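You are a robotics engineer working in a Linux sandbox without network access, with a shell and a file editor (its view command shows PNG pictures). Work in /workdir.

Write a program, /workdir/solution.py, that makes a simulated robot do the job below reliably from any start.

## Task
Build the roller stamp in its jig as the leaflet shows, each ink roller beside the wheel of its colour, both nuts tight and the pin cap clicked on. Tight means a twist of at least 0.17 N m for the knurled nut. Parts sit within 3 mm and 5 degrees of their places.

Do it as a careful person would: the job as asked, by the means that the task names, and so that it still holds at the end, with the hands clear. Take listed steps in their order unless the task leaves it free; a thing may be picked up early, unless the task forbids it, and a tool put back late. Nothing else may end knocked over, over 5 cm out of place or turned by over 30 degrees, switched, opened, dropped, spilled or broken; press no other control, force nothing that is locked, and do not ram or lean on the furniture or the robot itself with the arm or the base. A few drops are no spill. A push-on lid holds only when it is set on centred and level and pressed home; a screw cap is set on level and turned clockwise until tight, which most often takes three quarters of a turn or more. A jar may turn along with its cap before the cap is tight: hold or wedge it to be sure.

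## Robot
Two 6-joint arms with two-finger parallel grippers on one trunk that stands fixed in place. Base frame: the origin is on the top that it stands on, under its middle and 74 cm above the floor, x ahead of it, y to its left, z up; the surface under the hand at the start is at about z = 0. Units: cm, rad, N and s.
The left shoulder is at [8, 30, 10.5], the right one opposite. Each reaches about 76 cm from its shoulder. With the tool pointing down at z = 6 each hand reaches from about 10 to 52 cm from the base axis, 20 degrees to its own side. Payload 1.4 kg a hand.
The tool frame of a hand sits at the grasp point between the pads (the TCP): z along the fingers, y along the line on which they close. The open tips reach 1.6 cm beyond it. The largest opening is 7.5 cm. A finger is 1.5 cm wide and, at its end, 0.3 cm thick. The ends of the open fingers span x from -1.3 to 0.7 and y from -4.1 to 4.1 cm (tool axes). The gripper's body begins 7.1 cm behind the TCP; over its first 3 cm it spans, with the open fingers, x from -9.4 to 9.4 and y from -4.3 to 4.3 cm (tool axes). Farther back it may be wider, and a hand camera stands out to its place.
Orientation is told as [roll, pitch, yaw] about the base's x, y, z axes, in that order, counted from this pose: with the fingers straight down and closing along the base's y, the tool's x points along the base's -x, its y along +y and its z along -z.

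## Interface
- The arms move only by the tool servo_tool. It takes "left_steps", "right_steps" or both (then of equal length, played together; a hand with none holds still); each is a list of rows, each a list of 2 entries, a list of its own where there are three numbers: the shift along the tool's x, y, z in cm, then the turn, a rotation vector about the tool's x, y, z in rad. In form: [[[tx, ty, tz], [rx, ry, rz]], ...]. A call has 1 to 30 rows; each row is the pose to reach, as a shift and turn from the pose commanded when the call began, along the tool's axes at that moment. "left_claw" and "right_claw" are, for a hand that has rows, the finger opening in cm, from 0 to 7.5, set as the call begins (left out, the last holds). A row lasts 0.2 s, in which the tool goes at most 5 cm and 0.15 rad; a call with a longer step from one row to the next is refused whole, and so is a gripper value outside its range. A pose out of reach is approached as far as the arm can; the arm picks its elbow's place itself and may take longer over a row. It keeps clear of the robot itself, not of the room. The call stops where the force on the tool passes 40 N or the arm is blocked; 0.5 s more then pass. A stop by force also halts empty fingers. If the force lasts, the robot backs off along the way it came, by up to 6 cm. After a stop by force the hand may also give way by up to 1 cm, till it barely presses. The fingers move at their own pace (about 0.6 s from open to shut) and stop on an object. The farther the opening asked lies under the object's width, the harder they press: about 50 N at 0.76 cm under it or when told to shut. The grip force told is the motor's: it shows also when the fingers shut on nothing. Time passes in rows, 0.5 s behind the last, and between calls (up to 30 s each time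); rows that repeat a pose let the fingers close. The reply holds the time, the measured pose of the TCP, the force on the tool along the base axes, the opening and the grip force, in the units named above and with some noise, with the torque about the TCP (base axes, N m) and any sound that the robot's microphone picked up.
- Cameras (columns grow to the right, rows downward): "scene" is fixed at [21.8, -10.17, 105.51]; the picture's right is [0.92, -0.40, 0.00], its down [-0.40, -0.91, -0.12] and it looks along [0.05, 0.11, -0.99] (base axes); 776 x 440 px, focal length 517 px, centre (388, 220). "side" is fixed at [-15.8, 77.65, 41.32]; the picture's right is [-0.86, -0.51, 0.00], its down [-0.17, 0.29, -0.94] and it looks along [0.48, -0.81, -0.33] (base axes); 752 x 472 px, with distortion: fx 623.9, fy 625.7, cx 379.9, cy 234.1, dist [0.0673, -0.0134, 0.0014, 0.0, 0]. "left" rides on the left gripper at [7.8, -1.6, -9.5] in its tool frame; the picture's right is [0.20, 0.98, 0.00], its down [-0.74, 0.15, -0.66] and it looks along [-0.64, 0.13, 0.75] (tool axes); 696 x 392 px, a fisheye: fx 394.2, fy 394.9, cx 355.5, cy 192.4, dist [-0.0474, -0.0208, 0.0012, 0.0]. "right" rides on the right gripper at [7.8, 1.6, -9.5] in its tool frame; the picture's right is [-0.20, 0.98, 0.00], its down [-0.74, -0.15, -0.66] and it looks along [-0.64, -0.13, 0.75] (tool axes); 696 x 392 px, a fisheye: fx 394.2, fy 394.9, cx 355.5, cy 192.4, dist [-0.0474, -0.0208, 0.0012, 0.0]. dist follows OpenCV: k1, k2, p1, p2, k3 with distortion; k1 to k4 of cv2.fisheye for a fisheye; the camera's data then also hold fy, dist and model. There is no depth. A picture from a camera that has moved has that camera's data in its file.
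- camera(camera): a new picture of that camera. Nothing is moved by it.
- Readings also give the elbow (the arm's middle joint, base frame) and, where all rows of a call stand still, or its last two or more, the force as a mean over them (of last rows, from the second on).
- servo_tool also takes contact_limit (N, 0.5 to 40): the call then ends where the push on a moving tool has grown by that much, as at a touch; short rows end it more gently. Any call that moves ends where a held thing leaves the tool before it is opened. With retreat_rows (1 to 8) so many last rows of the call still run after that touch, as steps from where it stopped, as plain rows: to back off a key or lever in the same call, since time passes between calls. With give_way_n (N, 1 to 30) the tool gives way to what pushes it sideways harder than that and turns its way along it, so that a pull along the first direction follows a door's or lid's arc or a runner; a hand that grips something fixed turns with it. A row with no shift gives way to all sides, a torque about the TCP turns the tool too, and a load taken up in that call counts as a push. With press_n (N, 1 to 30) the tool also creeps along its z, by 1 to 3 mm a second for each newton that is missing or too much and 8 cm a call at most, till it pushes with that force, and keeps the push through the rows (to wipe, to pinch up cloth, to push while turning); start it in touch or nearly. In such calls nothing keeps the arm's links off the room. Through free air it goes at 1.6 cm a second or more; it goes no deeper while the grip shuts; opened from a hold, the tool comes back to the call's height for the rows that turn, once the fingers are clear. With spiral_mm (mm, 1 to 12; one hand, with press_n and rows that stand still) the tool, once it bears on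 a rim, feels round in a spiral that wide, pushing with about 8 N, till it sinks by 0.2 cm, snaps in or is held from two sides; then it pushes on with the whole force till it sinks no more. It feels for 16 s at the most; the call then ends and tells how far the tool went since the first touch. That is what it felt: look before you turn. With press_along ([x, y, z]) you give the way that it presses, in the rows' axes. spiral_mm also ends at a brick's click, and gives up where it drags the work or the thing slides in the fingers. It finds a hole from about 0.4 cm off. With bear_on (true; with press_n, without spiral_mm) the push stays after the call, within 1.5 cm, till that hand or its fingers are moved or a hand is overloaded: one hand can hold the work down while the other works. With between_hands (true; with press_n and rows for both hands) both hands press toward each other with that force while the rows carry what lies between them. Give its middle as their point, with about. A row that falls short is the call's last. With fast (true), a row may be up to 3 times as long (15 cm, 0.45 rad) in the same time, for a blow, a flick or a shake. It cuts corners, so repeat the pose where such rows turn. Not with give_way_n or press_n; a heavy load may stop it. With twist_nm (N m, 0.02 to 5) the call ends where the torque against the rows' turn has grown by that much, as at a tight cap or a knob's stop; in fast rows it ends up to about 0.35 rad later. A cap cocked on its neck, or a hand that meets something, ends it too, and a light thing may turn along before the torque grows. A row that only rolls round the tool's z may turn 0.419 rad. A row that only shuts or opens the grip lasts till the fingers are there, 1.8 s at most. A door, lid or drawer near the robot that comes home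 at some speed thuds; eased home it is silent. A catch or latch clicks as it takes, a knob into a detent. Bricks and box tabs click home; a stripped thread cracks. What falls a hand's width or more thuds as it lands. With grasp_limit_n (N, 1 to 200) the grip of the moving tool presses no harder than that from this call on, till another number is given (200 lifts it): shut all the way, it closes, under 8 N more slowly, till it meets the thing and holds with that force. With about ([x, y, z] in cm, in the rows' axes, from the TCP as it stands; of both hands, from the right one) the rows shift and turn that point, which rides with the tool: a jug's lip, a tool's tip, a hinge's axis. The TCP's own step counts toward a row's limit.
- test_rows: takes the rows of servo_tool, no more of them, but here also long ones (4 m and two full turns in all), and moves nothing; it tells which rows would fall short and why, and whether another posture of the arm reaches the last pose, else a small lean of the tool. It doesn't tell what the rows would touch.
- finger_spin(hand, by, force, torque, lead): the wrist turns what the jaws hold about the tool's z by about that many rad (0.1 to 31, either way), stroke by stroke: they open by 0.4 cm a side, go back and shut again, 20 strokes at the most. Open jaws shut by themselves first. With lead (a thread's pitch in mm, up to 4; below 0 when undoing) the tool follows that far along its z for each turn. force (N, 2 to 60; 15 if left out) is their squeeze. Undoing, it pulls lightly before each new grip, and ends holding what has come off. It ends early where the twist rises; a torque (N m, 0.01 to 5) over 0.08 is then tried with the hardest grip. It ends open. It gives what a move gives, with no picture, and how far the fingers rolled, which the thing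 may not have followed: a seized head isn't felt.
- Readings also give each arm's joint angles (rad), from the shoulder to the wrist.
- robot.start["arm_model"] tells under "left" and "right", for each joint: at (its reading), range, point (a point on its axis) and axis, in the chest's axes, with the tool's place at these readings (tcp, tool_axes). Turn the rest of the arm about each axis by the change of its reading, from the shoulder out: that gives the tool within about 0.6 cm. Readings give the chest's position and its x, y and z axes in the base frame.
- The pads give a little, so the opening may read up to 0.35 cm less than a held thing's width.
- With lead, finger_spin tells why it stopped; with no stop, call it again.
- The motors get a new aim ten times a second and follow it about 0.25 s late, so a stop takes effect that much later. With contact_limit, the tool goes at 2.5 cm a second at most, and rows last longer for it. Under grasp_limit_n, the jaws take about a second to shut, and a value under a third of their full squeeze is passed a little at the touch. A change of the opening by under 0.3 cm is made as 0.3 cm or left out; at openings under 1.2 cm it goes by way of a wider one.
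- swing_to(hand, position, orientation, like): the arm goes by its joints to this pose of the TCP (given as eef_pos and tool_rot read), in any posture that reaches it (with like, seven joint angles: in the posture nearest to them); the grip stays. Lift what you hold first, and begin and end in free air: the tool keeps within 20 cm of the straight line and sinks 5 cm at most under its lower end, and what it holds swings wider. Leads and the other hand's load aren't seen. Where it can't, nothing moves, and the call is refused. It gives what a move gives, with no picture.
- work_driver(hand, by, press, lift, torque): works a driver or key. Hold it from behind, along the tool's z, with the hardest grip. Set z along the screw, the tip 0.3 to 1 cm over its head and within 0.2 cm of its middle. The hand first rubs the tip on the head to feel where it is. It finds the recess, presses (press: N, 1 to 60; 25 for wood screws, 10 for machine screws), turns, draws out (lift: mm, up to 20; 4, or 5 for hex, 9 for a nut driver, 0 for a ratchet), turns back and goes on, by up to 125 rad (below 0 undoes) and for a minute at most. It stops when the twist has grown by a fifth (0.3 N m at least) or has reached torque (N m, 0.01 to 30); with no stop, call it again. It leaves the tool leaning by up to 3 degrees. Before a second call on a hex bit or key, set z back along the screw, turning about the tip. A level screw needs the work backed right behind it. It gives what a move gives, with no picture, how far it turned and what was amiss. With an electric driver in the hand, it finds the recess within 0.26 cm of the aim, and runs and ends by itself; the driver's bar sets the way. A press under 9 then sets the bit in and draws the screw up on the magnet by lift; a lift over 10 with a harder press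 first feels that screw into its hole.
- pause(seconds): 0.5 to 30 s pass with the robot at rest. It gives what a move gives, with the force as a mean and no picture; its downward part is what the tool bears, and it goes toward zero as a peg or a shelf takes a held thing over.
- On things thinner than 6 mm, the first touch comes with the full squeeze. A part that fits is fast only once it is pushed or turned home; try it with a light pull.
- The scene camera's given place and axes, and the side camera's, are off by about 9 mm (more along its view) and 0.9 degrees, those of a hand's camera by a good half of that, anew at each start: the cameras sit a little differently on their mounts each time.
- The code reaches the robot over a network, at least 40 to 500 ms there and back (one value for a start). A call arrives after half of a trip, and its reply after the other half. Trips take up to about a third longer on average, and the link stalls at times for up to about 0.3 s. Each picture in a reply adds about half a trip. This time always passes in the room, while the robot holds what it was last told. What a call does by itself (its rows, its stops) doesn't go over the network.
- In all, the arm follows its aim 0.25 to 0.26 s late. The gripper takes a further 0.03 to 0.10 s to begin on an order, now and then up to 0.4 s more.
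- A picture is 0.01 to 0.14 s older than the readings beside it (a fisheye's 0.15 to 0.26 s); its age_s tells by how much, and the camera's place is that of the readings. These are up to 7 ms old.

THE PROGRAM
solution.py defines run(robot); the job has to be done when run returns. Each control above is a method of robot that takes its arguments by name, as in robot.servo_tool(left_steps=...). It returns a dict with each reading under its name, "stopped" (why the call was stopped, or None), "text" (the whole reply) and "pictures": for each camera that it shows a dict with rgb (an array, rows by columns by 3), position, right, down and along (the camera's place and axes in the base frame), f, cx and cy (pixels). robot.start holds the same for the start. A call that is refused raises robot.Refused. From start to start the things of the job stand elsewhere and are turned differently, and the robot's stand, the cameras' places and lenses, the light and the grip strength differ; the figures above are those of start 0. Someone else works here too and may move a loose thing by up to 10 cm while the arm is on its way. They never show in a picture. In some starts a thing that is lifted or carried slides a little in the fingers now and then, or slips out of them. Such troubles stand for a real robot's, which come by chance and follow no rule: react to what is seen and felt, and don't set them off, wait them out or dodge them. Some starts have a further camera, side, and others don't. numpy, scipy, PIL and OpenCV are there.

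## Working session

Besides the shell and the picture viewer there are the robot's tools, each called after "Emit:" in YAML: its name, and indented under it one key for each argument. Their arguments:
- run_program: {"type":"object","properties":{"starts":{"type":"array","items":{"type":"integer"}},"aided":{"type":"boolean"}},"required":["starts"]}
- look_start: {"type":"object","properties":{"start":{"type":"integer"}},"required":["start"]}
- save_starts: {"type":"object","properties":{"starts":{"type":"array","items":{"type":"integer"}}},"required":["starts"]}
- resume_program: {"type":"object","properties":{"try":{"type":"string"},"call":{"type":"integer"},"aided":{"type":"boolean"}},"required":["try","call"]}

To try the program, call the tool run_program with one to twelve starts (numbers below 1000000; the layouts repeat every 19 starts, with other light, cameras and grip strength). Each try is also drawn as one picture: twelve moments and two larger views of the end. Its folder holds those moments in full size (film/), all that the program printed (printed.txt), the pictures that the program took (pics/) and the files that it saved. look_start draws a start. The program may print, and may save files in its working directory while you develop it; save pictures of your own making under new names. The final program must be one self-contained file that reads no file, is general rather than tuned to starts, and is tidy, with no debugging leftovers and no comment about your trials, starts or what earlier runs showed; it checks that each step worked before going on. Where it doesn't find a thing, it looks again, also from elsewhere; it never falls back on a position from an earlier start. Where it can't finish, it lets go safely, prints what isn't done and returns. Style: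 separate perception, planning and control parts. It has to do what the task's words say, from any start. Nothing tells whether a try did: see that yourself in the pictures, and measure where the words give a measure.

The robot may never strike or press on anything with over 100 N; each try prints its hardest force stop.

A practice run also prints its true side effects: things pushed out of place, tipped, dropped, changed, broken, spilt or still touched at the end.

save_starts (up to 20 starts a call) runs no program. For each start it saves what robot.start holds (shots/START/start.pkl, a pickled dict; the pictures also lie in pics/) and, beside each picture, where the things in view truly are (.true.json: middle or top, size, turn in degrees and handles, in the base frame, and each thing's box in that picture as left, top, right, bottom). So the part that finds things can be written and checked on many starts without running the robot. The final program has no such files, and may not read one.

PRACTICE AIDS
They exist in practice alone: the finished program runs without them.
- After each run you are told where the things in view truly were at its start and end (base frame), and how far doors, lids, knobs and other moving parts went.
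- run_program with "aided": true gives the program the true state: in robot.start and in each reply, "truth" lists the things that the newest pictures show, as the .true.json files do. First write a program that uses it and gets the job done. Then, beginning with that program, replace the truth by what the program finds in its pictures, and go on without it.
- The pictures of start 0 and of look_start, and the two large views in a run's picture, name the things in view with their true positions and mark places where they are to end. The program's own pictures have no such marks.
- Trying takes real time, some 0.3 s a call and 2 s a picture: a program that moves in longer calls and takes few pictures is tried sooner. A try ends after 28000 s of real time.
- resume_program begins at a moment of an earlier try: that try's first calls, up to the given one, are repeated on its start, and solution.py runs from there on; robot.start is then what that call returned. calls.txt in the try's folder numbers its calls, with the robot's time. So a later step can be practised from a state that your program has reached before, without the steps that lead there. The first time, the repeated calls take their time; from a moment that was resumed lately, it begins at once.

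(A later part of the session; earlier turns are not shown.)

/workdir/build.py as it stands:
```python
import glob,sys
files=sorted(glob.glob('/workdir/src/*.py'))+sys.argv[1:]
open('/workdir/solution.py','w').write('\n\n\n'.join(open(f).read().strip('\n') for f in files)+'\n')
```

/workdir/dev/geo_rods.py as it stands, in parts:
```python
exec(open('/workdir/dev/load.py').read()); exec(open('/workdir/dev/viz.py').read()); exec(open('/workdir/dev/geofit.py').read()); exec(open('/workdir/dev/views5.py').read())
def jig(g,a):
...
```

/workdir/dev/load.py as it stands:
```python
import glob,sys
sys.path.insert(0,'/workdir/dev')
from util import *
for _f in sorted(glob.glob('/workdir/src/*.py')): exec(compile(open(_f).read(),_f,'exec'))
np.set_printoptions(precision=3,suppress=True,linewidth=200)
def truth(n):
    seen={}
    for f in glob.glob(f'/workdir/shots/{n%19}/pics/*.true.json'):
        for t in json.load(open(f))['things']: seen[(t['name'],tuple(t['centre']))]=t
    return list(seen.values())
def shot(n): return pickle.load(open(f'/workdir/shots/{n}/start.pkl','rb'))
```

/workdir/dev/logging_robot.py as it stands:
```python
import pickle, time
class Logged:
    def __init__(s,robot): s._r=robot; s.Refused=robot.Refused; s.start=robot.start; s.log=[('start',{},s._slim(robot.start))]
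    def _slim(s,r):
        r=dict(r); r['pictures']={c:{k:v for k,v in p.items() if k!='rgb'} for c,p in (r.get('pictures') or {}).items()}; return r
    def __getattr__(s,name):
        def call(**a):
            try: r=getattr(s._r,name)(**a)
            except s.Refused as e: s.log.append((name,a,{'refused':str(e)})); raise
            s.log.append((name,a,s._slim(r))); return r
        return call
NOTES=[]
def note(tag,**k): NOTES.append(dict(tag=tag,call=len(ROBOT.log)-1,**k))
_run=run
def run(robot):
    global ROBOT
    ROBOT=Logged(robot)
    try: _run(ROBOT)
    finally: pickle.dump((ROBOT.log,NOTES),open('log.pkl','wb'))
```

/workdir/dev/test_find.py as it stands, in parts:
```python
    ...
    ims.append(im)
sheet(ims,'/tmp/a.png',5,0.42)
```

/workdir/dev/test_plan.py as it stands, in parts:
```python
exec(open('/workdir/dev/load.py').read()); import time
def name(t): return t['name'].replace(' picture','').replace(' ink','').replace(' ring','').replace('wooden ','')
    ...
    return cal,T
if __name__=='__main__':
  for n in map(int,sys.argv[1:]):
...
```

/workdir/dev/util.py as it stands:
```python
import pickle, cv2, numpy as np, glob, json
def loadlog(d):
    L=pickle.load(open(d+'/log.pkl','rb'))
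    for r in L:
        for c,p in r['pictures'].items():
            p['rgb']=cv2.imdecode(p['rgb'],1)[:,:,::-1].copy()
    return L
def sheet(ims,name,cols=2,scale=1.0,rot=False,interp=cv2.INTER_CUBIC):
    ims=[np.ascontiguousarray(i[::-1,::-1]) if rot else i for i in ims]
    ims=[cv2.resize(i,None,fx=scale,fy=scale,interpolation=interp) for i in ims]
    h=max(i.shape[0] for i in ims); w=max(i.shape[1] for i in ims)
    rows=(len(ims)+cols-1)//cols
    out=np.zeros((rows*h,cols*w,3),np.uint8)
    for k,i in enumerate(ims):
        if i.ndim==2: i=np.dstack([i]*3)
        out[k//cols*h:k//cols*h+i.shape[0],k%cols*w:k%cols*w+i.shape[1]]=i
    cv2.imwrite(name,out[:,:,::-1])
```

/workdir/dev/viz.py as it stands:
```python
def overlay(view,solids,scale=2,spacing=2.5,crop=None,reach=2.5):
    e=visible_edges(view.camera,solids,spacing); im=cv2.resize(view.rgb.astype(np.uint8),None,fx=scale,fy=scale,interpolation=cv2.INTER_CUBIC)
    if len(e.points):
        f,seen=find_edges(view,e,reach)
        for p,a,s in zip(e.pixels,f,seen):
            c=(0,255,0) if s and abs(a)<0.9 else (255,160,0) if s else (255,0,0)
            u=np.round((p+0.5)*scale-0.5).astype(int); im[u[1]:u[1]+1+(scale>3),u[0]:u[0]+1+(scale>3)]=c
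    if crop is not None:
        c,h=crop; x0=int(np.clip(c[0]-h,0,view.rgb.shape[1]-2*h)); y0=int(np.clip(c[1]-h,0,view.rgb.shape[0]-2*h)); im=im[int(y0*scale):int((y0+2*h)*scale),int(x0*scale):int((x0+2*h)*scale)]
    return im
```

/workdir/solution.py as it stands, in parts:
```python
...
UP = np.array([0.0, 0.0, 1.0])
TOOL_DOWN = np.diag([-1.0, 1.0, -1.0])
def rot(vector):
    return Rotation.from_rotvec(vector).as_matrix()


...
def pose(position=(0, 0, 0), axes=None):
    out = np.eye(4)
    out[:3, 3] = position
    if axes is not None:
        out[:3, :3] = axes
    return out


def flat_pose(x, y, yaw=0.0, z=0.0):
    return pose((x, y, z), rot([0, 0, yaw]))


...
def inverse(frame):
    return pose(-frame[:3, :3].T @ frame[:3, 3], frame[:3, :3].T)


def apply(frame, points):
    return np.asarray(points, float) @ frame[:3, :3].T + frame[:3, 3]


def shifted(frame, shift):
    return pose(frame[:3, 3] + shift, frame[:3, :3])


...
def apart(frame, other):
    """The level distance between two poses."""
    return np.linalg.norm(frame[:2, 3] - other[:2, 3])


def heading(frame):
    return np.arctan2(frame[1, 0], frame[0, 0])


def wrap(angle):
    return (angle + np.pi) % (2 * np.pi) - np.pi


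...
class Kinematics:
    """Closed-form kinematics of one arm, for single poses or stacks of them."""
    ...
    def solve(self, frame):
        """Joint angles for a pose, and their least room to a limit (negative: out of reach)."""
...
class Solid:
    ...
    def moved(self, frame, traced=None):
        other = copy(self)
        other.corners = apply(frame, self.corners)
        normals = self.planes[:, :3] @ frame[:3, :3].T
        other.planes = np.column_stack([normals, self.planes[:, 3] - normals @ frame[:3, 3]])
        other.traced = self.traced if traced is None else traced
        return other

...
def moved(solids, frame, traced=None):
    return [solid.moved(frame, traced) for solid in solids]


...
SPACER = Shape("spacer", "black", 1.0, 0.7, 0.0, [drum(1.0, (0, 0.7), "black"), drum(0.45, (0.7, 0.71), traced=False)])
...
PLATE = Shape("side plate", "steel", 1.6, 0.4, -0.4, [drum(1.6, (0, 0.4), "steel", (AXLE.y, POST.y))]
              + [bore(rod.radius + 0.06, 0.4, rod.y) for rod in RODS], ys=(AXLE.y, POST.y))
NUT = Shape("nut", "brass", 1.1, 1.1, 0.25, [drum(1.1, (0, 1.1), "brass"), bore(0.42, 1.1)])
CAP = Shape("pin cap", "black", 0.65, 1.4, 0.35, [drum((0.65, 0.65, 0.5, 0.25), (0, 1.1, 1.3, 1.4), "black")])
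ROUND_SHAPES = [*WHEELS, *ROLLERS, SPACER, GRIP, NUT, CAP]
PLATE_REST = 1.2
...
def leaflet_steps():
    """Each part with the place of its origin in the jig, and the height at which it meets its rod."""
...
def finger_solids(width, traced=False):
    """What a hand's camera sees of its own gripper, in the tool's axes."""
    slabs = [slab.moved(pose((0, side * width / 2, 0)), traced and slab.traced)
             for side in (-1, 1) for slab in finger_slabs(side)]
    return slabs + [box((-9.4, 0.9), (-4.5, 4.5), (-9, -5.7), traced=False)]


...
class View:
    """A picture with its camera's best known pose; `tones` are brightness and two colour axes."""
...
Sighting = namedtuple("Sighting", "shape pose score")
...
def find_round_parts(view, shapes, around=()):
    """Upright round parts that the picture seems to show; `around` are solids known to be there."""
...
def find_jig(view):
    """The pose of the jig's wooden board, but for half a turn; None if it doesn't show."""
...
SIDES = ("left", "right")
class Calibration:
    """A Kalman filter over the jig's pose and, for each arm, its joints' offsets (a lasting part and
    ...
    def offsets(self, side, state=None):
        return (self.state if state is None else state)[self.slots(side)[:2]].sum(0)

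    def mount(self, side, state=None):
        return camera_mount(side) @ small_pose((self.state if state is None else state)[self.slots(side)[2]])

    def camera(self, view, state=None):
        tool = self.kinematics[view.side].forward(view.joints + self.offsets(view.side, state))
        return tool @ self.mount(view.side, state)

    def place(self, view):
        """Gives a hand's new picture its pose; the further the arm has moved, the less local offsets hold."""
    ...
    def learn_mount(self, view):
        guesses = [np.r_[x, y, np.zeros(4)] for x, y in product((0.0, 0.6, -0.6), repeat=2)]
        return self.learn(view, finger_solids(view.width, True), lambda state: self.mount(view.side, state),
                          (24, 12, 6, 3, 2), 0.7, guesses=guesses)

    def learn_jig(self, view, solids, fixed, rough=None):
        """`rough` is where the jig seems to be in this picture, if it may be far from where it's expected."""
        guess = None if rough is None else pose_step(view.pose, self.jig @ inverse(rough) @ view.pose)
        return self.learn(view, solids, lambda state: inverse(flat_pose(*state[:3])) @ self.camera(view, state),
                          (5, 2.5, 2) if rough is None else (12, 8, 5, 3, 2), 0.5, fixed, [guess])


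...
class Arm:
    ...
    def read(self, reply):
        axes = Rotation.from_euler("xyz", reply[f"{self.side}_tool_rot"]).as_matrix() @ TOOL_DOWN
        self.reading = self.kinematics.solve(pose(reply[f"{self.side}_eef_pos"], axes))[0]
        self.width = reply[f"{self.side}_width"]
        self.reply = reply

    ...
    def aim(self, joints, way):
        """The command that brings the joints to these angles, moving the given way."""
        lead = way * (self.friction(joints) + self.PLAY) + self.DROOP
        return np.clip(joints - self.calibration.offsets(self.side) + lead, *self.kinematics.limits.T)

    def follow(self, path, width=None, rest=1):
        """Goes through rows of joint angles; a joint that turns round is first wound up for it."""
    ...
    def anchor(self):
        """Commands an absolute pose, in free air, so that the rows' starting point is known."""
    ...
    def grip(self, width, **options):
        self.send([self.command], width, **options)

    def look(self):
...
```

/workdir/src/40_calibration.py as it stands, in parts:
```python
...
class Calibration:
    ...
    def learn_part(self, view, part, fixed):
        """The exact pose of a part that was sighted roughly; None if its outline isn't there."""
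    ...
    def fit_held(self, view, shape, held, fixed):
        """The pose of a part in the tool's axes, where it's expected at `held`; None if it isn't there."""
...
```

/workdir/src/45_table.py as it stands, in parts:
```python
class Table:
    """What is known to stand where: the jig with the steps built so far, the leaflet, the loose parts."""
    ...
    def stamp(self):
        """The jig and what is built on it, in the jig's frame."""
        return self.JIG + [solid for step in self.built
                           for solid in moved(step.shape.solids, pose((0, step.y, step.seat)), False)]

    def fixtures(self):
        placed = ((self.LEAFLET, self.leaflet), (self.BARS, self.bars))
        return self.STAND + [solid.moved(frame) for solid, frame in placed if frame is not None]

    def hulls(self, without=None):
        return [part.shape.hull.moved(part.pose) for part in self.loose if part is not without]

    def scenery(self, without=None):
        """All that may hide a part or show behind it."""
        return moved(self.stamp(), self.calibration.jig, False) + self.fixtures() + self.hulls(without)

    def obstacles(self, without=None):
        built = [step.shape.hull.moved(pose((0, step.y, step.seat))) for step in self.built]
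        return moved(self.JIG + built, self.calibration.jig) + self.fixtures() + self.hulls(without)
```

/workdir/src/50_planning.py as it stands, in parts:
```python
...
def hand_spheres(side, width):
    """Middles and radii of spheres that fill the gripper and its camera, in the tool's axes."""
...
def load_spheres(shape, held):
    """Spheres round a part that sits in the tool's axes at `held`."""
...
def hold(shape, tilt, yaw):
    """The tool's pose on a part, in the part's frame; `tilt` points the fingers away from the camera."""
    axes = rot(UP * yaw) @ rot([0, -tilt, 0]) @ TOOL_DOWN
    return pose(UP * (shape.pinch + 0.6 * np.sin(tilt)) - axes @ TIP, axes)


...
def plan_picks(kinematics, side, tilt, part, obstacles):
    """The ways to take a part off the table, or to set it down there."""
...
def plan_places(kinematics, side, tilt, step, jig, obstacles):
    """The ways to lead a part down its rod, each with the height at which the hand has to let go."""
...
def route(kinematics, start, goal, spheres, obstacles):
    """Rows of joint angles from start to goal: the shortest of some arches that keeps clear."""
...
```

```bash
cd /workdir && cat > src/65_hand.py <<'E'
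class Hand(Arm):
    """An arm that knows the table: it travels round things, lands exactly and measures what it sees."""

    PARKED = np.array([-1.0, -0.6, 2.0, 1.3, np.pi / 2, 0.0])

    def __init__(self, robot, side, table):
        super().__init__(robot, side, table.calibration)
        self.table = table
        self.shape = self.held = None

    def joints_for(self, tool):
        return self.kinematics.solve(tool)[0]

    def travel(self, joints, width=None):
        spheres = hand_spheres(self.side, round(max(self.width, width or 0.0), 1))
        if self.shape:
            spheres = np.vstack([spheres, load_spheres(self.shape, self.held)])
        return self.follow(route(self.kinematics, self.joints, joints, spheres, self.table.obstacles()), width, rest=0)

    def park(self, swing=0.0):
        joints = self.PARKED + swing * np.eye(6)[0]
        if np.abs(self.joints - joints).max() > 0.1:
            self.travel(joints)

    def slide(self, tool, pace=0.8, width=None, rest=1):
        """Goes straight to a pose, by `pace` cm a row."""
        start = self.tool
        count = int(np.linalg.norm(tool[:3, 3] - start[:3, 3]) / pace) + 1
        shares = np.linspace(0, 1, count + 1)[1:]
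        return self.follow(self.joints_for(np.array([shifted(tool, (start - tool)[:3, 3] * (1 - share)) for share in shares])), width, rest)

    def land(self, tool, width=None):
        """Comes down to a pose with every joint already moving the way that it goes on from there."""
        joints = self.joints_for(tool)
        onward = joints - self.joints_for(shifted(tool, UP * 0.8))
        way = np.where(np.abs(onward) > 0.002, np.sign(onward), 1.0)
        start = joints - way * np.maximum(np.abs(onward), 0.012)
        if np.abs(start - self.joints).max() > 0.06:
            self.travel(start, width)
        else:
            self.follow([start], width, rest=0)
        self.follow(np.linspace(start, joints, 3)[1:])
        self.command = self.command + 0.6 * np.clip(self.joints - joints, -0.01, 0.01)

    def own_solids(self, view, load=True):
        """The fingers, and what they hold, in the camera's axes."""
        solids = finger_solids(self.width) + (moved(self.shape.solids, self.held) if self.shape and load else [])
        return moved(solids, inverse(self.calibration.mount(self.side)), False)

    def measure_jig(self, view, rough=None):
        others = moved(self.table.fixtures() + self.table.hulls(), inverse(view.pose))
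        return self.calibration.learn_jig(view, self.table.stamp(), self.own_solids(view) + others, rough)

    def measure_part(self, view, part):
        """The part as it shows in the picture, which may be elsewhere than expected; None if it doesn't."""
        around = self.table.scenery(part) + moved(self.own_solids(view), view.pose)
        seen = [part] if part.shape is PLATE else find_round_parts(view, [part.shape], around)
        if not seen:
            return None
        nearest = min(seen, key=lambda other: apart(other.pose, part.pose))
        exact = self.calibration.learn_part(view, nearest, moved(around, inverse(view.pose)))
        return None if exact is None else nearest._replace(pose=exact)

    def measure_load(self, view):
        fixed = self.own_solids(view, False) + moved(self.table.scenery(), inverse(view.pose))
        held = self.calibration.fit_held(view, self.shape, self.held, fixed)
        self.held = self.held if held is None else held
        return held is not None
E
cat > dev/x2.py <<'E'
np.set_printoptions(precision=2,suppress=True,linewidth=200)
def snap(h,view,tag,**k):
    c=h.calibration
    note(tag,side=h.side,state=c.state.copy(),pose=view.pose.copy(),joints=view.joints,width=h.width,held=h.held,shape=h.shape and h.shape.name,built=len(h.table.built),
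         loose=[(p.shape.name,p.pose) for p in h.table.loose],fit=getattr(c,'last',None) and tuple(c.last),**k)
def fs(c): return '%.2f/%d'%(c.last.support,c.last.count)
class Job:
    def __init__(s,robot):
        s.robot=robot; s.cal=Calibration({d:Kinematics(robot.start,d) for d in SIDES}); s.table=Table(s.cal)
        s.hands={d:Hand(robot,d,s.table) for d in SIDES}
    def survey(s):
        T=s.table
        for h in s.hands.values():
            q=h.joints+[0,-0.35,0,0,0,0]; p=h.PARKED.copy(); p[0]=q[0]
            h.follow(np.vstack([np.linspace(h.joints,q,5)[1:],np.linspace(q,p,8)[1:],np.linspace(p,h.PARKED,10)[1:]])); h.anchor()
            v=h.look(); print('mount',s.cal.learn_mount(v),fs(s.cal))
        v=View(s.robot.camera(camera='scene')['pictures']['scene'])
        jig=find_jig(v); s.cal.state[:3]=*jig[:2,3],heading(jig)
        T.leaflet=flat_pose(jig[0,3]+16,jig[1,3]+4)
        plate=Sighting(PLATE,flat_pose(jig[0,3]+10,jig[1,3]+4,0,PLATE_REST),1); T.bars=flat_pose(*plate.pose[:2,3])
        T.loose=[plate]; T.loose+=find_round_parts(v,ROUND_SHAPES,T.scenery())
        print([(p.shape.name[:5],*map(int,p.pose[:2,3]),round(p.score,2)) for p in T.loose if p.shape in (NUT,CAP,SPACER)])
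        for h in s.hands.values():
            first=True
            for back,turn in ((10,0),(8,0.8),(8,-0.8),(4,0)):
                to=s.cal.jig[:3,3]-h.kinematics.base; yaw=np.arctan2(to[1],to[0])+turn
                for tilt in (0.1,0.2,0.3,0.45):
                    t=shifted(pose(s.cal.jig[:3,3])@flat_pose(0,0,yaw)@pose((-back,0,17),rot([0,-tilt,0])@TOOL_DOWN),[0,0,0]); q,room=h.kinematics.solve(t)
                    if room>0.08: break
                else: continue
                h.land(t); v=h.look(); rough=find_jig(v) if first else None
                if first and rough is not None and abs(wrap(heading(rough)-s.cal.state[2]))>1.6: rough=rough@flat_pose(0,0,np.pi)
                old=s.cal.jig; ok=h.measure_jig(v,rough); first=first and not ok
                d=(s.cal.jig-old)[:3,3]; T.loose=[p._replace(pose=shifted(p.pose,d)) for p in T.loose]; T.leaflet=shifted(T.leaflet,d); T.bars=shifted(T.bars,d)
                print('jig',h.side,ok,fs(s.cal),s.cal.state[:3],100*s.cal.offsets(h.side)); snap(h,v,'jig')
            h.park()
    def plan(s,step,part,sides=SIDES,tilts=TILTS,tc=4.0):
        ob=s.table.obstacles(part); plans=[]
        for d in sides:
            for tilt in tilts:
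                pk=plan_picks(s.cal.kinematics[d],d,tilt,part,ob); pc=pk and plan_places(s.cal.kinematics[d],d,tilt,step,s.cal.jig,ob)
                if pc and part.shape is PLATE:
                    pairs=[(a.cost+b.cost,a,b) for a in pk for b in pc if a.yaw==b.yaw]; pk,pc=([min(pairs)[1]],[min(pairs)[2]]) if pairs else ([],[])
                if pc: plans.append(Plan(pk[0].cost+pc[0].cost+tc*tilt,d,tilt,pk[0],pc[0]))
        return min(plans)
    def use(s,side):
        for d,h in s.hands.items():
            if d!=side: h.park()
        return s.hands[side]
    def pick(s,part,plan):
        h=s.use(plan.side); T=s.table; sh=part.shape; grasp=hold(sh,plan.tilt,plan.pick.yaw); top=max(sh.height-sh.pinch,1.6)
        for rise in (top+3.0,top+0.6):
            h.land(shifted(part.pose@grasp,UP*rise),plan.pick.opening)
            if h.lost: h.anchor()
            v=h.look(); new=h.measure_part(v,part); snap(h,v,'part',name=sh.name,found=new and new.pose)
            if new is None: print('  not seen',sh.name,fs(s.cal)); continue
            print('  see',(new.pose-part.pose)[:2,3],fs(s.cal),end='')
            T.loose=[new if p is part else p for p in T.loose]; part=new
        tool=part.pose@grasp
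        if apart(tool,h.tool)>0.08: h.land(shifted(tool,UP*rise))
        h.slide(tool); err=(h.tool-tool)[:3,3]
        h.grip(0.0); h.shape,h.held=sh,inverse(h.tool)@part.pose@flat_pose(0,0,plan.pick.yaw*(sh is not PLATE)); T.loose=[p for p in T.loose if p is not part]
        h0=h.held; w=h.width; h.slide(shifted(h.tool,UP*3.0),1.0)
        v=h.look(); snap(h,v,'held0'); ok=h.measure_load(v); print('\n  err',err,'width',w,h.width,h.reply[h.side+'_grip_force'],'held',ok,fs(s.cal),s.cal.last.x); snap(h,v,'held')
        return h
    def target(s,h,step,plan,height):
        return s.cal.jig@flat_pose(0,step.y,plan.place.yaw*(step.shape is not PLATE),height)@inverse(h.held)
    def where(s,h,step): return apply(inverse(s.cal.jig),(h.tool@h.held)[:3,3])-[0,step.y,step.top]
    def insert(s,h,step,plan,off=(0,0),spiral=True):
        off=np.r_[off,0]; aim=lambda z:shifted(s.target(h,step,plan,z),off)
        h.land(aim(step.top+1.2)); v=h.look(); a=h.measure_load(v); x=s.cal.last.x; f=fs(s.cal); w=s.where(h,step); b=h.measure_jig(v); snap(h,v,'hover')
        print('  hover held',a,f,x[:5],'jig',b,fs(s.cal),s.where(h,step)-w)
        for k in range(3):
            h.land(aim(step.top+0.4))
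            if np.linalg.norm((s.where(h,step)-off)[:2])<0.05: break
        w=s.where(h,step); h.slide(aim(max(step.top-1.2,step.seat-0.3)),0.3,rest=2); w2=s.where(h,step)
        print('  off',off[:2],'landed',k,w,'->',w2,np.array(h.reply[h.side+'_force']),h.reply['stopped'])
        v=h.look(); h.measure_jig(v); snap(h,v,'in',where=w2)
        if w2[2]>-0.4 and spiral:
            r=s.robot.servo_tool(**{h.side+'_steps':[[[0,0,0],[0,0,0]]]*2},press_n=5,spiral_mm=5,press_along=(h.tool[:3,:3].T@-UP).tolist())
            h.read(r); print('  spiral',s.where(h,step),r['stopped'],r['text'][:300]); h.command=h.reading.copy(); h.lost=True
            v=h.look(); snap(h,v,'spiral')
        return s.where(h,step)[2]<-0.4
    def lower(s,h,step,plan,release=None):
        t=s.target(h,step,plan,(plan.place.release if release is None else release)+0.05)
        h.slide(t,0.7,rest=2); print('  down',(h.tool-t)[:3,3],np.array(h.reply[h.side+'_force']),h.reply['stopped'],end='')
        v=h.look(); h.measure_jig(v); snap(h,v,'down')
        h.grip(2*step.shape.radius+0.7); h.shape=None; s.table.built.append(step); print(' sound',h.reply.get('sound'),h.reply.get('sounds'))
        h.slide(shifted(h.tool,UP*1.5),1.0); v=h.look(); ok=h.measure_jig(v); snap(h,v,'seat')
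        h.slide(s.target(h,step,plan,step.top+1.5),1.2,rest=0)
def run(robot):
    job=Job(robot); job.survey()
    for k,step in enumerate(leaflet_steps()[:14]):
        part=max((p for p in job.table.loose if p.shape is step.shape),key=lambda p:p.score)
        plan=job.plan(step,part); print(step.shape.name,plan.side,plan.tilt,'%.2f %.2f %.1f'%(plan.pick.yaw,plan.place.yaw,plan.place.release),'t',job.hands['left'].reply['clock'])
        h=job.pick(part,plan)
        if not job.insert(h,step,plan): print('blocked'); return
        job.lower(h,step,plan)
E
python3 build.py dev/x2.py dev/logging_robot.py && python3 -c "import ast;ast.parse(open('solution.py').read())"
```

```text
(no output)
```

Emit:
run_program:
  starts: [15]

```text
start 15: the program ran to its end; ended at 171 s after 84 calls; force stops 0; side effects: spacer is still touched; picture: runs/008_start15/film.png
truly, at the start (base frame, cm): red picture wheel middle [23.0, 14.5, 0.6], turned -114.0 degrees; red ink roller middle [27.7, -23.9, 1.0], turned -59.0 degrees; yellow picture wheel middle [38.0, 21.1, 0.6], turned -112.0 degrees; spacer ring middle [20.2, -12.3, 0.4], turned -88.0 degrees; yellow ink roller middle [38.0, -22.2, 1.0], turned -4.0 degrees; green picture wheel middle [27.4, 27.6, 0.6], turned -3.0 degrees; spacer ring middle [16.7, -7.7, 0.4], turned -169.0 degrees; green ink roller middle [38.0, -13.9, 1.0], turned 85.0 degrees; blue picture wheel middle [38.5, 31.8, 0.6], turned -8.0 degrees; spacer ring middle [19.3, 0.5, 0.4], turned 107.0 degrees; blue ink roller middle [7.8, -3.4, 1.0], turned 110.0 degrees; purple picture wheel middle [17.1, 27.5, 0.6], turned 99.0 degrees; spacer ring middle [26.4, -3.1, 0.4], turned -86.0 degrees; purple ink roller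 middle [30.0, -13.1, 1.0], turned -163.0 degrees; wooden grip middle [45.1, -22.3, 4.8], turned 8.0 degrees; side plate middle [44.0, 7.0, 1.3], turned -90.0 degrees
truly, at the end (base frame, cm): red picture wheel middle [34.0, 9.2, 2.6], turned 37.0 degrees; red ink roller middle [27.7, -23.9, 1.0], turned -59.0 degrees; yellow picture wheel middle [38.0, 21.1, 0.6], turned -112.0 degrees; spacer ring middle [34.2, 8.9, 12.7], turned -40.0 degrees; yellow ink roller middle [38.0, -22.2, 1.0], turned -4.0 degrees; green picture wheel middle [27.4, 27.6, 0.6], turned -3.0 degrees; spacer ring middle [16.7, -7.7, 0.4], turned -169.0 degrees; green ink roller middle [38.0, -13.9, 1.0], turned 85.0 degrees; blue picture wheel middle [38.5, 31.8, 0.6], turned -8.0 degrees; spacer ring middle [19.3, 0.5, 0.4], turned 107.0 degrees; blue ink roller middle [7.8, -3.4, 1.0], turned 110.0 degrees; purple picture wheel middle [17.1, 27.5, 0.6], turned 99.0 degrees; spacer ring middle [26.4, -3.1, 0.4], turned -86.0 degrees; purple ink roller middle [30.0, -13.1, 1.0], turned -163.0 degrees; wooden grip middle [45.1, -22.3, 4.8], turned 8.0 degrees; side plate middle [44.0, 7.0, 1.3], turned -90.0 degrees
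mount True 0.98/290
mount True 0.74/311
[('pin c', 21, -15, 0.96), ('space', 18, -10, 0.93), ('space', 15, -5, 0.93), ('space', 17, 2, 0.93), ('space', 25, 0, 0.93), ('nut', 54, -14, 0.82), ('nut', 42, -11, 0.78), ('nut', 44, -5, 0.74), ('space', 7, -19, 0.71), ('space', 36, -52, 0.71), ('pin c', 69, -42, 0.68), ('pin c', 21, 89, 0.67), ('nut', 69, -15, 0.62), ('space', 20, 60, 0.6)]
jig left True 0.84/638 [33.66  2.95 -0.02] [-0.08 -1.31  2.96 -1.35  1.24 -0.05]
jig left True 0.83/776 [33.64  2.96 -0.03] [-0.02 -1.28  3.25 -0.8   1.54 -0.51]
jig left True 0.95/588 [33.38  3.34 -0.  ] [ 0.28 -2.52  4.21 -0.29  1.27  2.36]
jig left True 0.81/650 [33.44  3.33 -0.  ] [ 0.29 -2.21  4.19 -0.33  1.5   2.5 ]
jig right True 0.86/775 [33.44  3.21 -0.  ] [ 1.01 -0.55  2.96 -1.2  -1.   -0.9 ]
jig right True 0.95/573 [33.35  3.08 -0.01] [ 0.99 -0.96  2.91 -0.45 -1.38 -0.3 ]
jig right True 0.81/819 [33.38  3.02 -0.  ] [ 0.64 -0.2   2.79  0.16 -0.96 -1.45]
jig right True 0.87/687 [33.39  3.03 -0.  ] [ 0.57 -0.38  2.59  0.12 -1.21 -1.47]
red wheel left 0.0 -1.22 1.40 5.4 t 49.1
  see [ 0.43 -0.11] 0.85/139  see [ 0.05 -0.02] 0.90/156
  err [-0.02  0.04 -0.01] width 4.64 4.64 59.1 held True 0.76/173 [ 0.06  0.04 -0.04 -0.   -0.02  0.  ]
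  hover held True 0.83/173 [ 0.02  0.01 -0.04  0.    0.  ] jig True 0.92/319 [-0.03  0.1  -0.  ]
  off [0 0] landed 2 [-0.07  0.03  0.29] -> [-0.02  0.01 -1.1 ] [ 5.4 -2.5  1.7] None
  down [-0.14 -0.05 -0.07] [0.4 1.1 1.8] None sound None None
spacer left 0.0 0.52 1.40 5.2 t 133.8
  see [-0.  -0.2] 1.00/58  see [0.   0.01] 1.00/66
  err [-0.05  0.12  0.42] width 1.76 1.74 59.1 held False 0.17/48 [-0.04 -0.   -0.01 -0.   -0.    0.  ]
  hover held False 0.22/49 [-0.11 -0.01 -0.04 -0.    0.  ] jig True 0.90/272 [-0.03  0.05 -0.07]
  off [0 0] landed 2 [0.03 0.07 0.33] -> [ 0.01 -0.03 -0.42] [ 4.7 -0.8  5.8] None
blocked
```

```bash
cd /workdir && cat runs/008_start15/calls.txt | cut -c1-110 | awk 'NR>24' | head -70 | awk '{printf "%s | ", $0} NR%2==0{print ""}' | cut -c1-200; ls runs/008_start15/pics | grep png | tr '\n' ' '
cat > dev/show.py <<'E'
exec(open('/workdir/dev/load.py').read()); exec(open('/workdir/dev/viz.py').read())
def loadrun(d):
    d=glob.glob(f'/workdir/runs/{d}*')[0] if not d.startswith('/') else d
    L,N=pickle.load(open(d+'/log.pkl','rb')); return d,L,N
def picture(d,L,call,cam=None):
    P=L[call][2]['pictures']; cam=cam or list(P)[0]; p=dict(P[cam]); p['rgb']=cv2.imread(f'{d}/pics/{call:03d}_{cam}.png')[:,:,::-1].copy(); return p
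BY={h.name:h for h in ROUND_SHAPES+[PLATE]}
def restore(d,L,n):
    """view, calibration and table as they were at a note"""
    cal=Calibration({s:Kinematics(L[0][2],s) for s in SIDES}); cal.state=n['state'].copy(); T=Table(cal); T.built=leaflet_steps()[:n['built']]
    T.loose=[Sighting(BY[a],b,1) for a,b in n['loose']]
    v=View(picture(d,L,n['call'])); v.side,v.width,v.joints,v.pose=n['side'],n['width'],n['joints'],n['pose']
    return v,cal,T
def drawn(d,L,n,scale=1,crop=None):
    v,cal,T=restore(d,L,n); S=moved(finger_solids(v.width,True),inverse(cal.mount(v.side)))+moved(T.stamp(),inverse(v.pose)@cal.jig)
    if n['shape']: S+=moved(BY[n['shape']].solids,inverse(cal.mount(v.side))@n['held'])
    if n.get('found') is not None: S+=moved(BY[n['name']].solids,inverse(v.pose)@n['found'])
    im=overlay(v,S,scale,crop=crop); im=np.ascontiguousarray(im); cv2.putText(im,f"{n['call']} {n['tag']}",(5,18),0,0.6,(255,0,255),2); return im
if __name__=='__main__':
    d,L,N=loadrun(sys.argv[1]); sel=sys.argv[2].split(','); mode=sys.argv[3] if len(sys.argv)>3 else 'full'
    ns={n['call']:n for n in N if 'state' in n and (n['tag'] in sel or str(n['call']) in sel)}
    if mode=='full': sheet([drawn(d,L,n) for n in ns.values()],'/tmp/a.png',2)
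    else:
        h=int(mode); sheet([drawn(d,L,n,180/h,((350,170),h)) for n in ns.values()],'/tmp/a.png',4)
E
python3 dev/show.py 008 part,held,hover,in,down,seat
```

```text
25 63.2 s servo_tool | 26 63.4 s camera | 
27 69.5 s servo_tool | 28 71.1 s servo_tool | 
29 71.4 s camera | 30 75.0 s servo_tool | 
31 76.6 s servo_tool | 32 76.9 s camera | 
33 83.0 s servo_tool | 34 90.7 s servo_tool | 
35 92.3 s servo_tool | 36 92.6 s camera | 
37 94.0 s servo_tool | 38 95.6 s servo_tool | 
39 95.9 s camera | 40 97.9 s servo_tool | 
41 99.6 s servo_tool | 42 101.5 s servo_tool | 
43 101.8 s camera | 44 109.6 s servo_tool | 
45 111.2 s servo_tool | 46 112.8 s servo_tool | 
47 113.1 s camera | 48 114.5 s servo_tool | 
49 116.1 s servo_tool | 50 117.3 s servo_tool | 
51 118.9 s servo_tool | 52 120.0 s servo_tool | 
53 121.6 s servo_tool | 54 123.8 s servo_tool | 
55 124.1 s camera | 56 127.5 s servo_tool | 
57 127.8 s camera | 58 129.5 s servo_tool | 
59 131.1 s servo_tool | 60 131.3 s camera | 
61 133.8 s servo_tool | 62 139.5 s servo_tool | 
63 141.1 s servo_tool | 64 141.4 s camera | 
65 142.9 s servo_tool | 66 144.4 s servo_tool | 
67 144.7 s camera | 68 146.2 s servo_tool | 
69 147.8 s servo_tool | 70 149.4 s servo_tool | 
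71 150.5 s servo_tool | 72 152.7 s servo_tool | 
73 153.0 s camera | 74 157.0 s servo_tool | 
75 158.6 s servo_tool | 76 158.9 s camera | 
77 160.3 s servo_tool | 78 161.9 s servo_tool | 
79 163.1 s servo_tool | 80 164.7 s servo_tool | 
81 165.8 s servo_tool | 82 167.4 s servo_tool | 
83 170.0 s servo_tool | 84 170.3 s camera | 
000_left.png 000_right.png 000_scene.png 000_side.png 004_left.png 008_right.png 009_scene.png 013_left.png 017_left.png 021_left.png 025_left.png 031_right.png 035_right.png 039_right.png 043_right.png 049_left.png 052_left.png 058_left.png 063_left.png 073_left.png 075_left.png 079_left.png 084_left.png 087_left.png 094_left.png 098_left.png 107_left.png [ WARN:0@0.395] global loadsave.cpp:275 findDecoder imread_('/workdir/runs/008_start15/pics/036_left.png'): can't open/read file: check file path/integrity
Traceback (most recent call last):
  File "/workdir/dev/show.py", line 22, in <module>
    if mode=='full': sheet([drawn(d,L,n) for n in ns.values()],'/tmp/a.png',2)
                            ~~~~~^^^^^^^
  File "/workdir/dev/show.py", line 15, in drawn
    v,cal,T=restore(d,L,n); S=moved(finger_solids(v.width,True),inverse(cal.mount(v.side)))+moved(T.stamp(),inverse(v.pose)@cal.jig)
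            ~~~~~~~^^^^^^^
  File "/workdir/dev/show.py", line 12, in restore
    v=View(picture(d,L,n['call'])); v.side,v.width,v.joints,v.pose=n['side'],n['width'],n['joints'],n['pose']
           ~~~~~~~^^^^^^^^^^^^^^^
  File "/workdir/dev/show.py", line 6, in picture
    P=L[call][2]['pictures']; cam=cam or list(P)[0]; p=dict(P[cam]); p['rgb']=cv2.imread(f'{d}/pics/{call:03d}_{cam}.png')[:,:,::-1].copy(); return p
                                                                              ~~~~~~~~~~~~~~~~~~~~~~~~~~~~~~~~~~~~~~~~~~~~^^^^^^^^^^
TypeError: 'NoneType' object is not subscriptable
```

View /tmp/a.png

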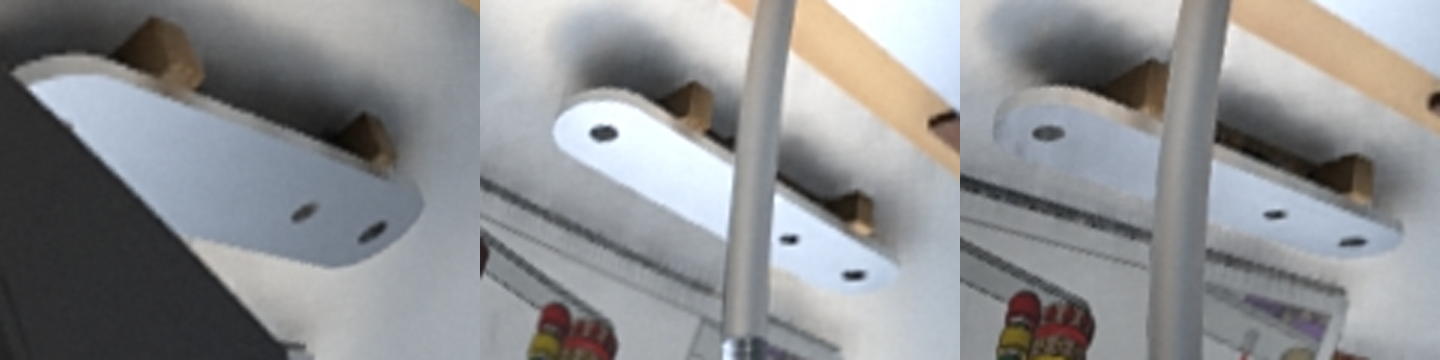

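```bash
cd /workdir && python3 - <<'E'
s=open('dev/show.py').read()
s=s.replace("p['rgb']=cv2.imread(f'{d}/pics/{call:03d}_{cam}.png')[:,:,::-1].copy(); return p",
"k=sum(l[0]=='camera' for l in L[:call]); f=[x for x in sorted(glob.glob(d+'/pics/*.png'),key=lambda x:int(x.split('/')[-1].split('_')[0])) if '/000_' not in x][k] if call else f'{d}/pics/000_{cam}.png'; assert f.endswith(cam+'.png'); p['rgb']=cv2.imread(f)[:,:,::-1].copy(); return p")
open('dev/show.py','w').write(s)
E
python3 dev/show.py 008 held,hover,in,down,seat,67
```

```text
(no output)
```

View /tmp/a.png

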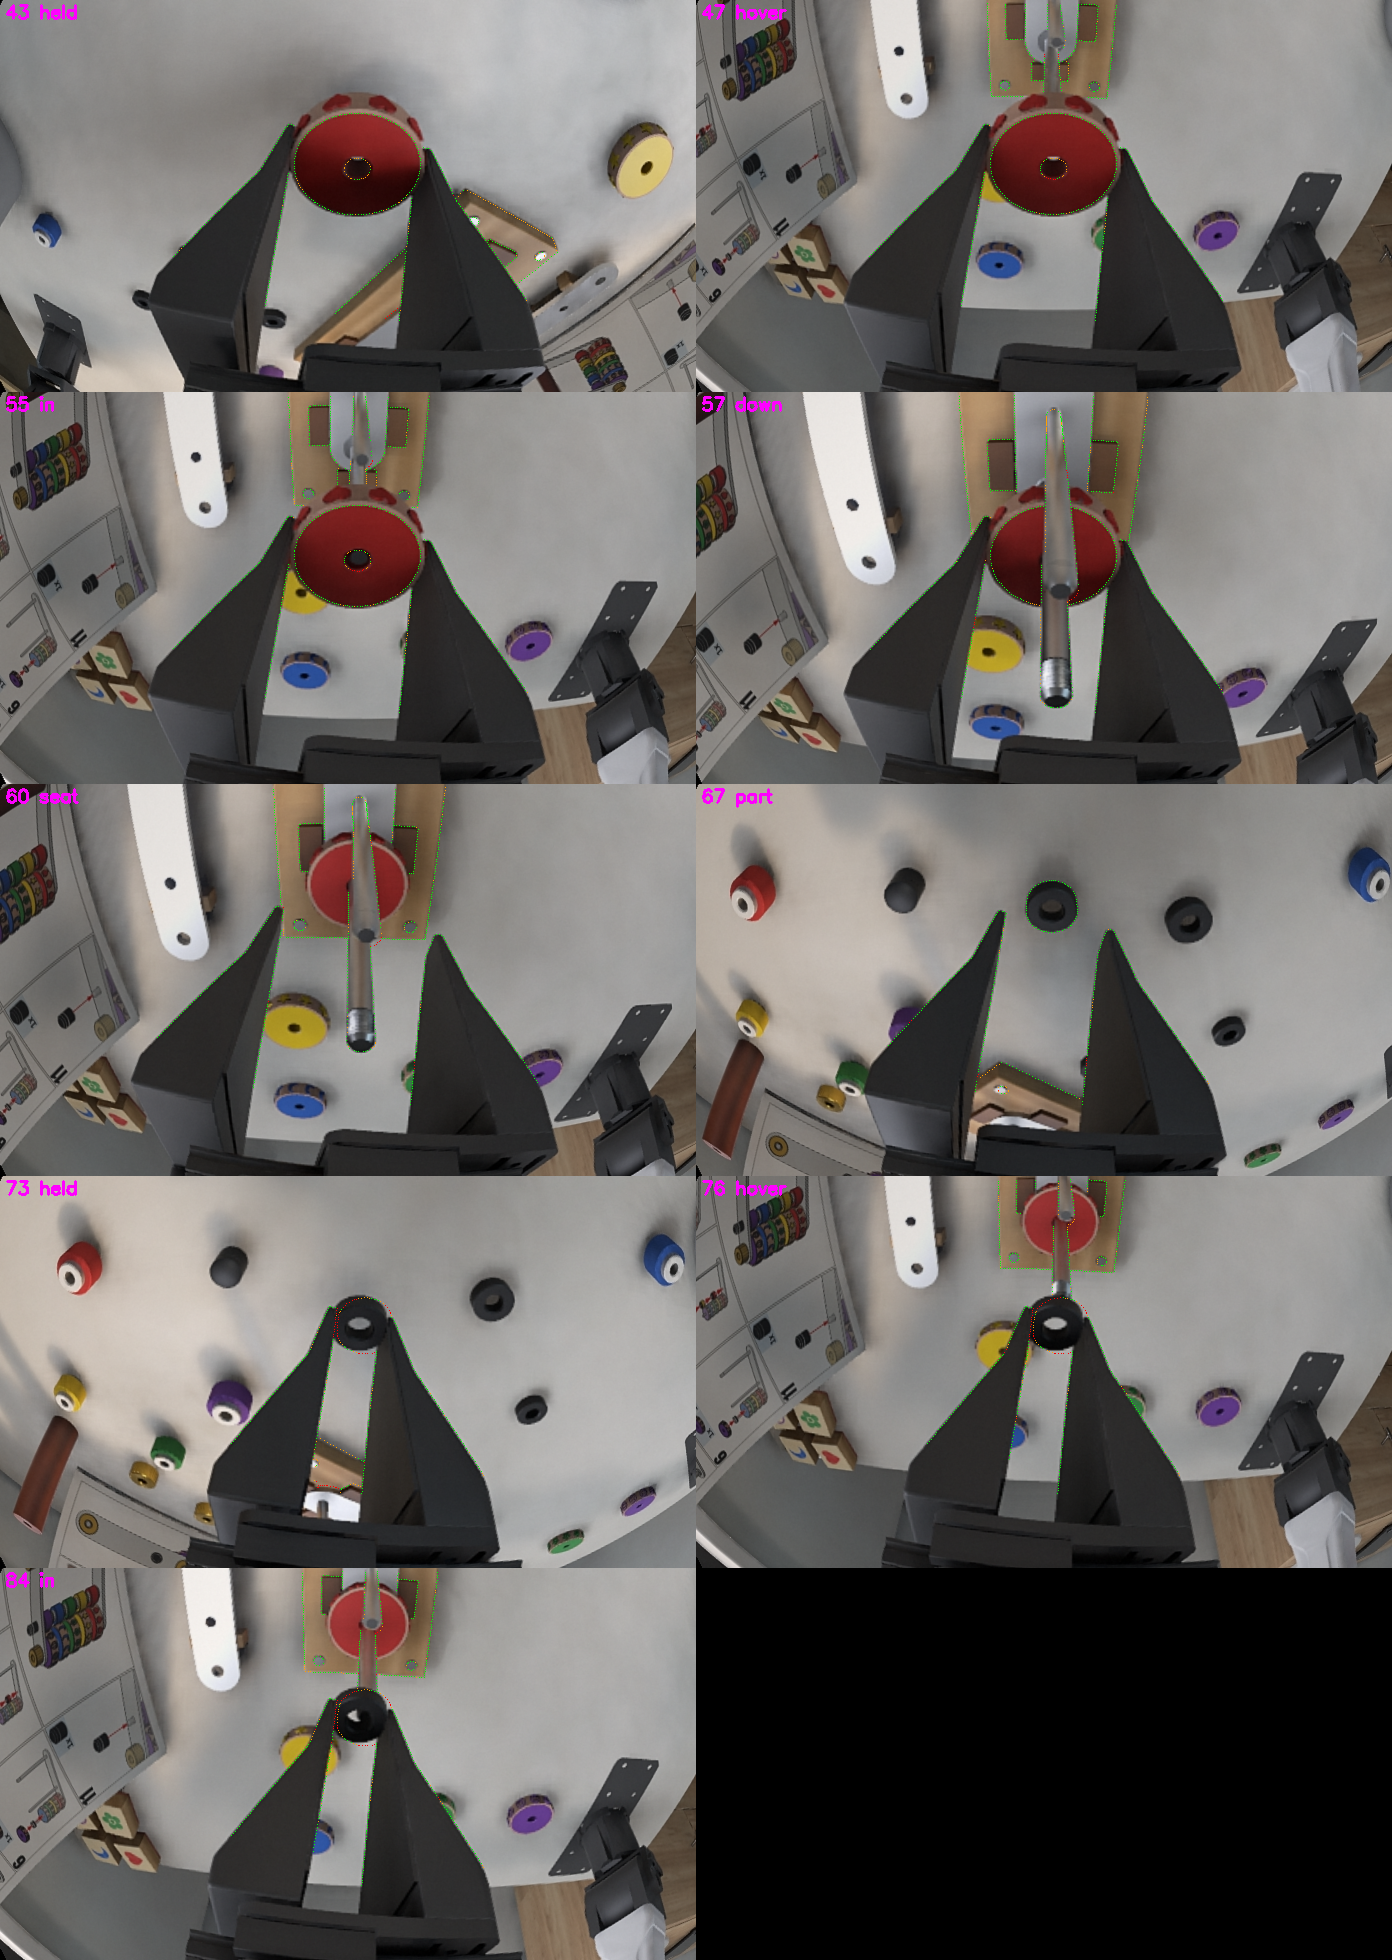

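```bash
cd /workdir && cat > /tmp/a.py <<'E'
exec(open('/workdir/dev/load.py').read())
ims=[]
for f,c,h in (('006_start15/pics/073_right',(352,130),45),('006_start15/pics/088_right',(212,120),45),('006_start15/pics/081_right',(342,168),35),('008_start15/pics/094_left',(360,148),40),
  ('006_start15/pics/073_right',(125,310),85),('008_start15/pics/058_left',(357,155),80),('008_start15/pics/075_left',(360,260),65),('006_start15/pics/058_left',(640,90),55),
  ('008_start15/pics/087_left',(50,110),35),('006_start15/pics/066_right',(211,150),35),('006_start15/pics/088_right',(362,187),40),('008_start15/pics/063_left',(358,50),50)):
    im=cv2.imread(f'/workdir/runs/{f}.png')[:,:,::-1]; im=im[max(c[1]-h,0):c[1]+h,c[0]-h:c[0]+h][::-1,::-1]; ims.append(cv2.resize(im,(340,340),interpolation=cv2.INTER_CUBIC))
sheet(ims,'/tmp/a.png',4,1.0)
E
python3 /tmp/a.py
```

```text
(no output)
```

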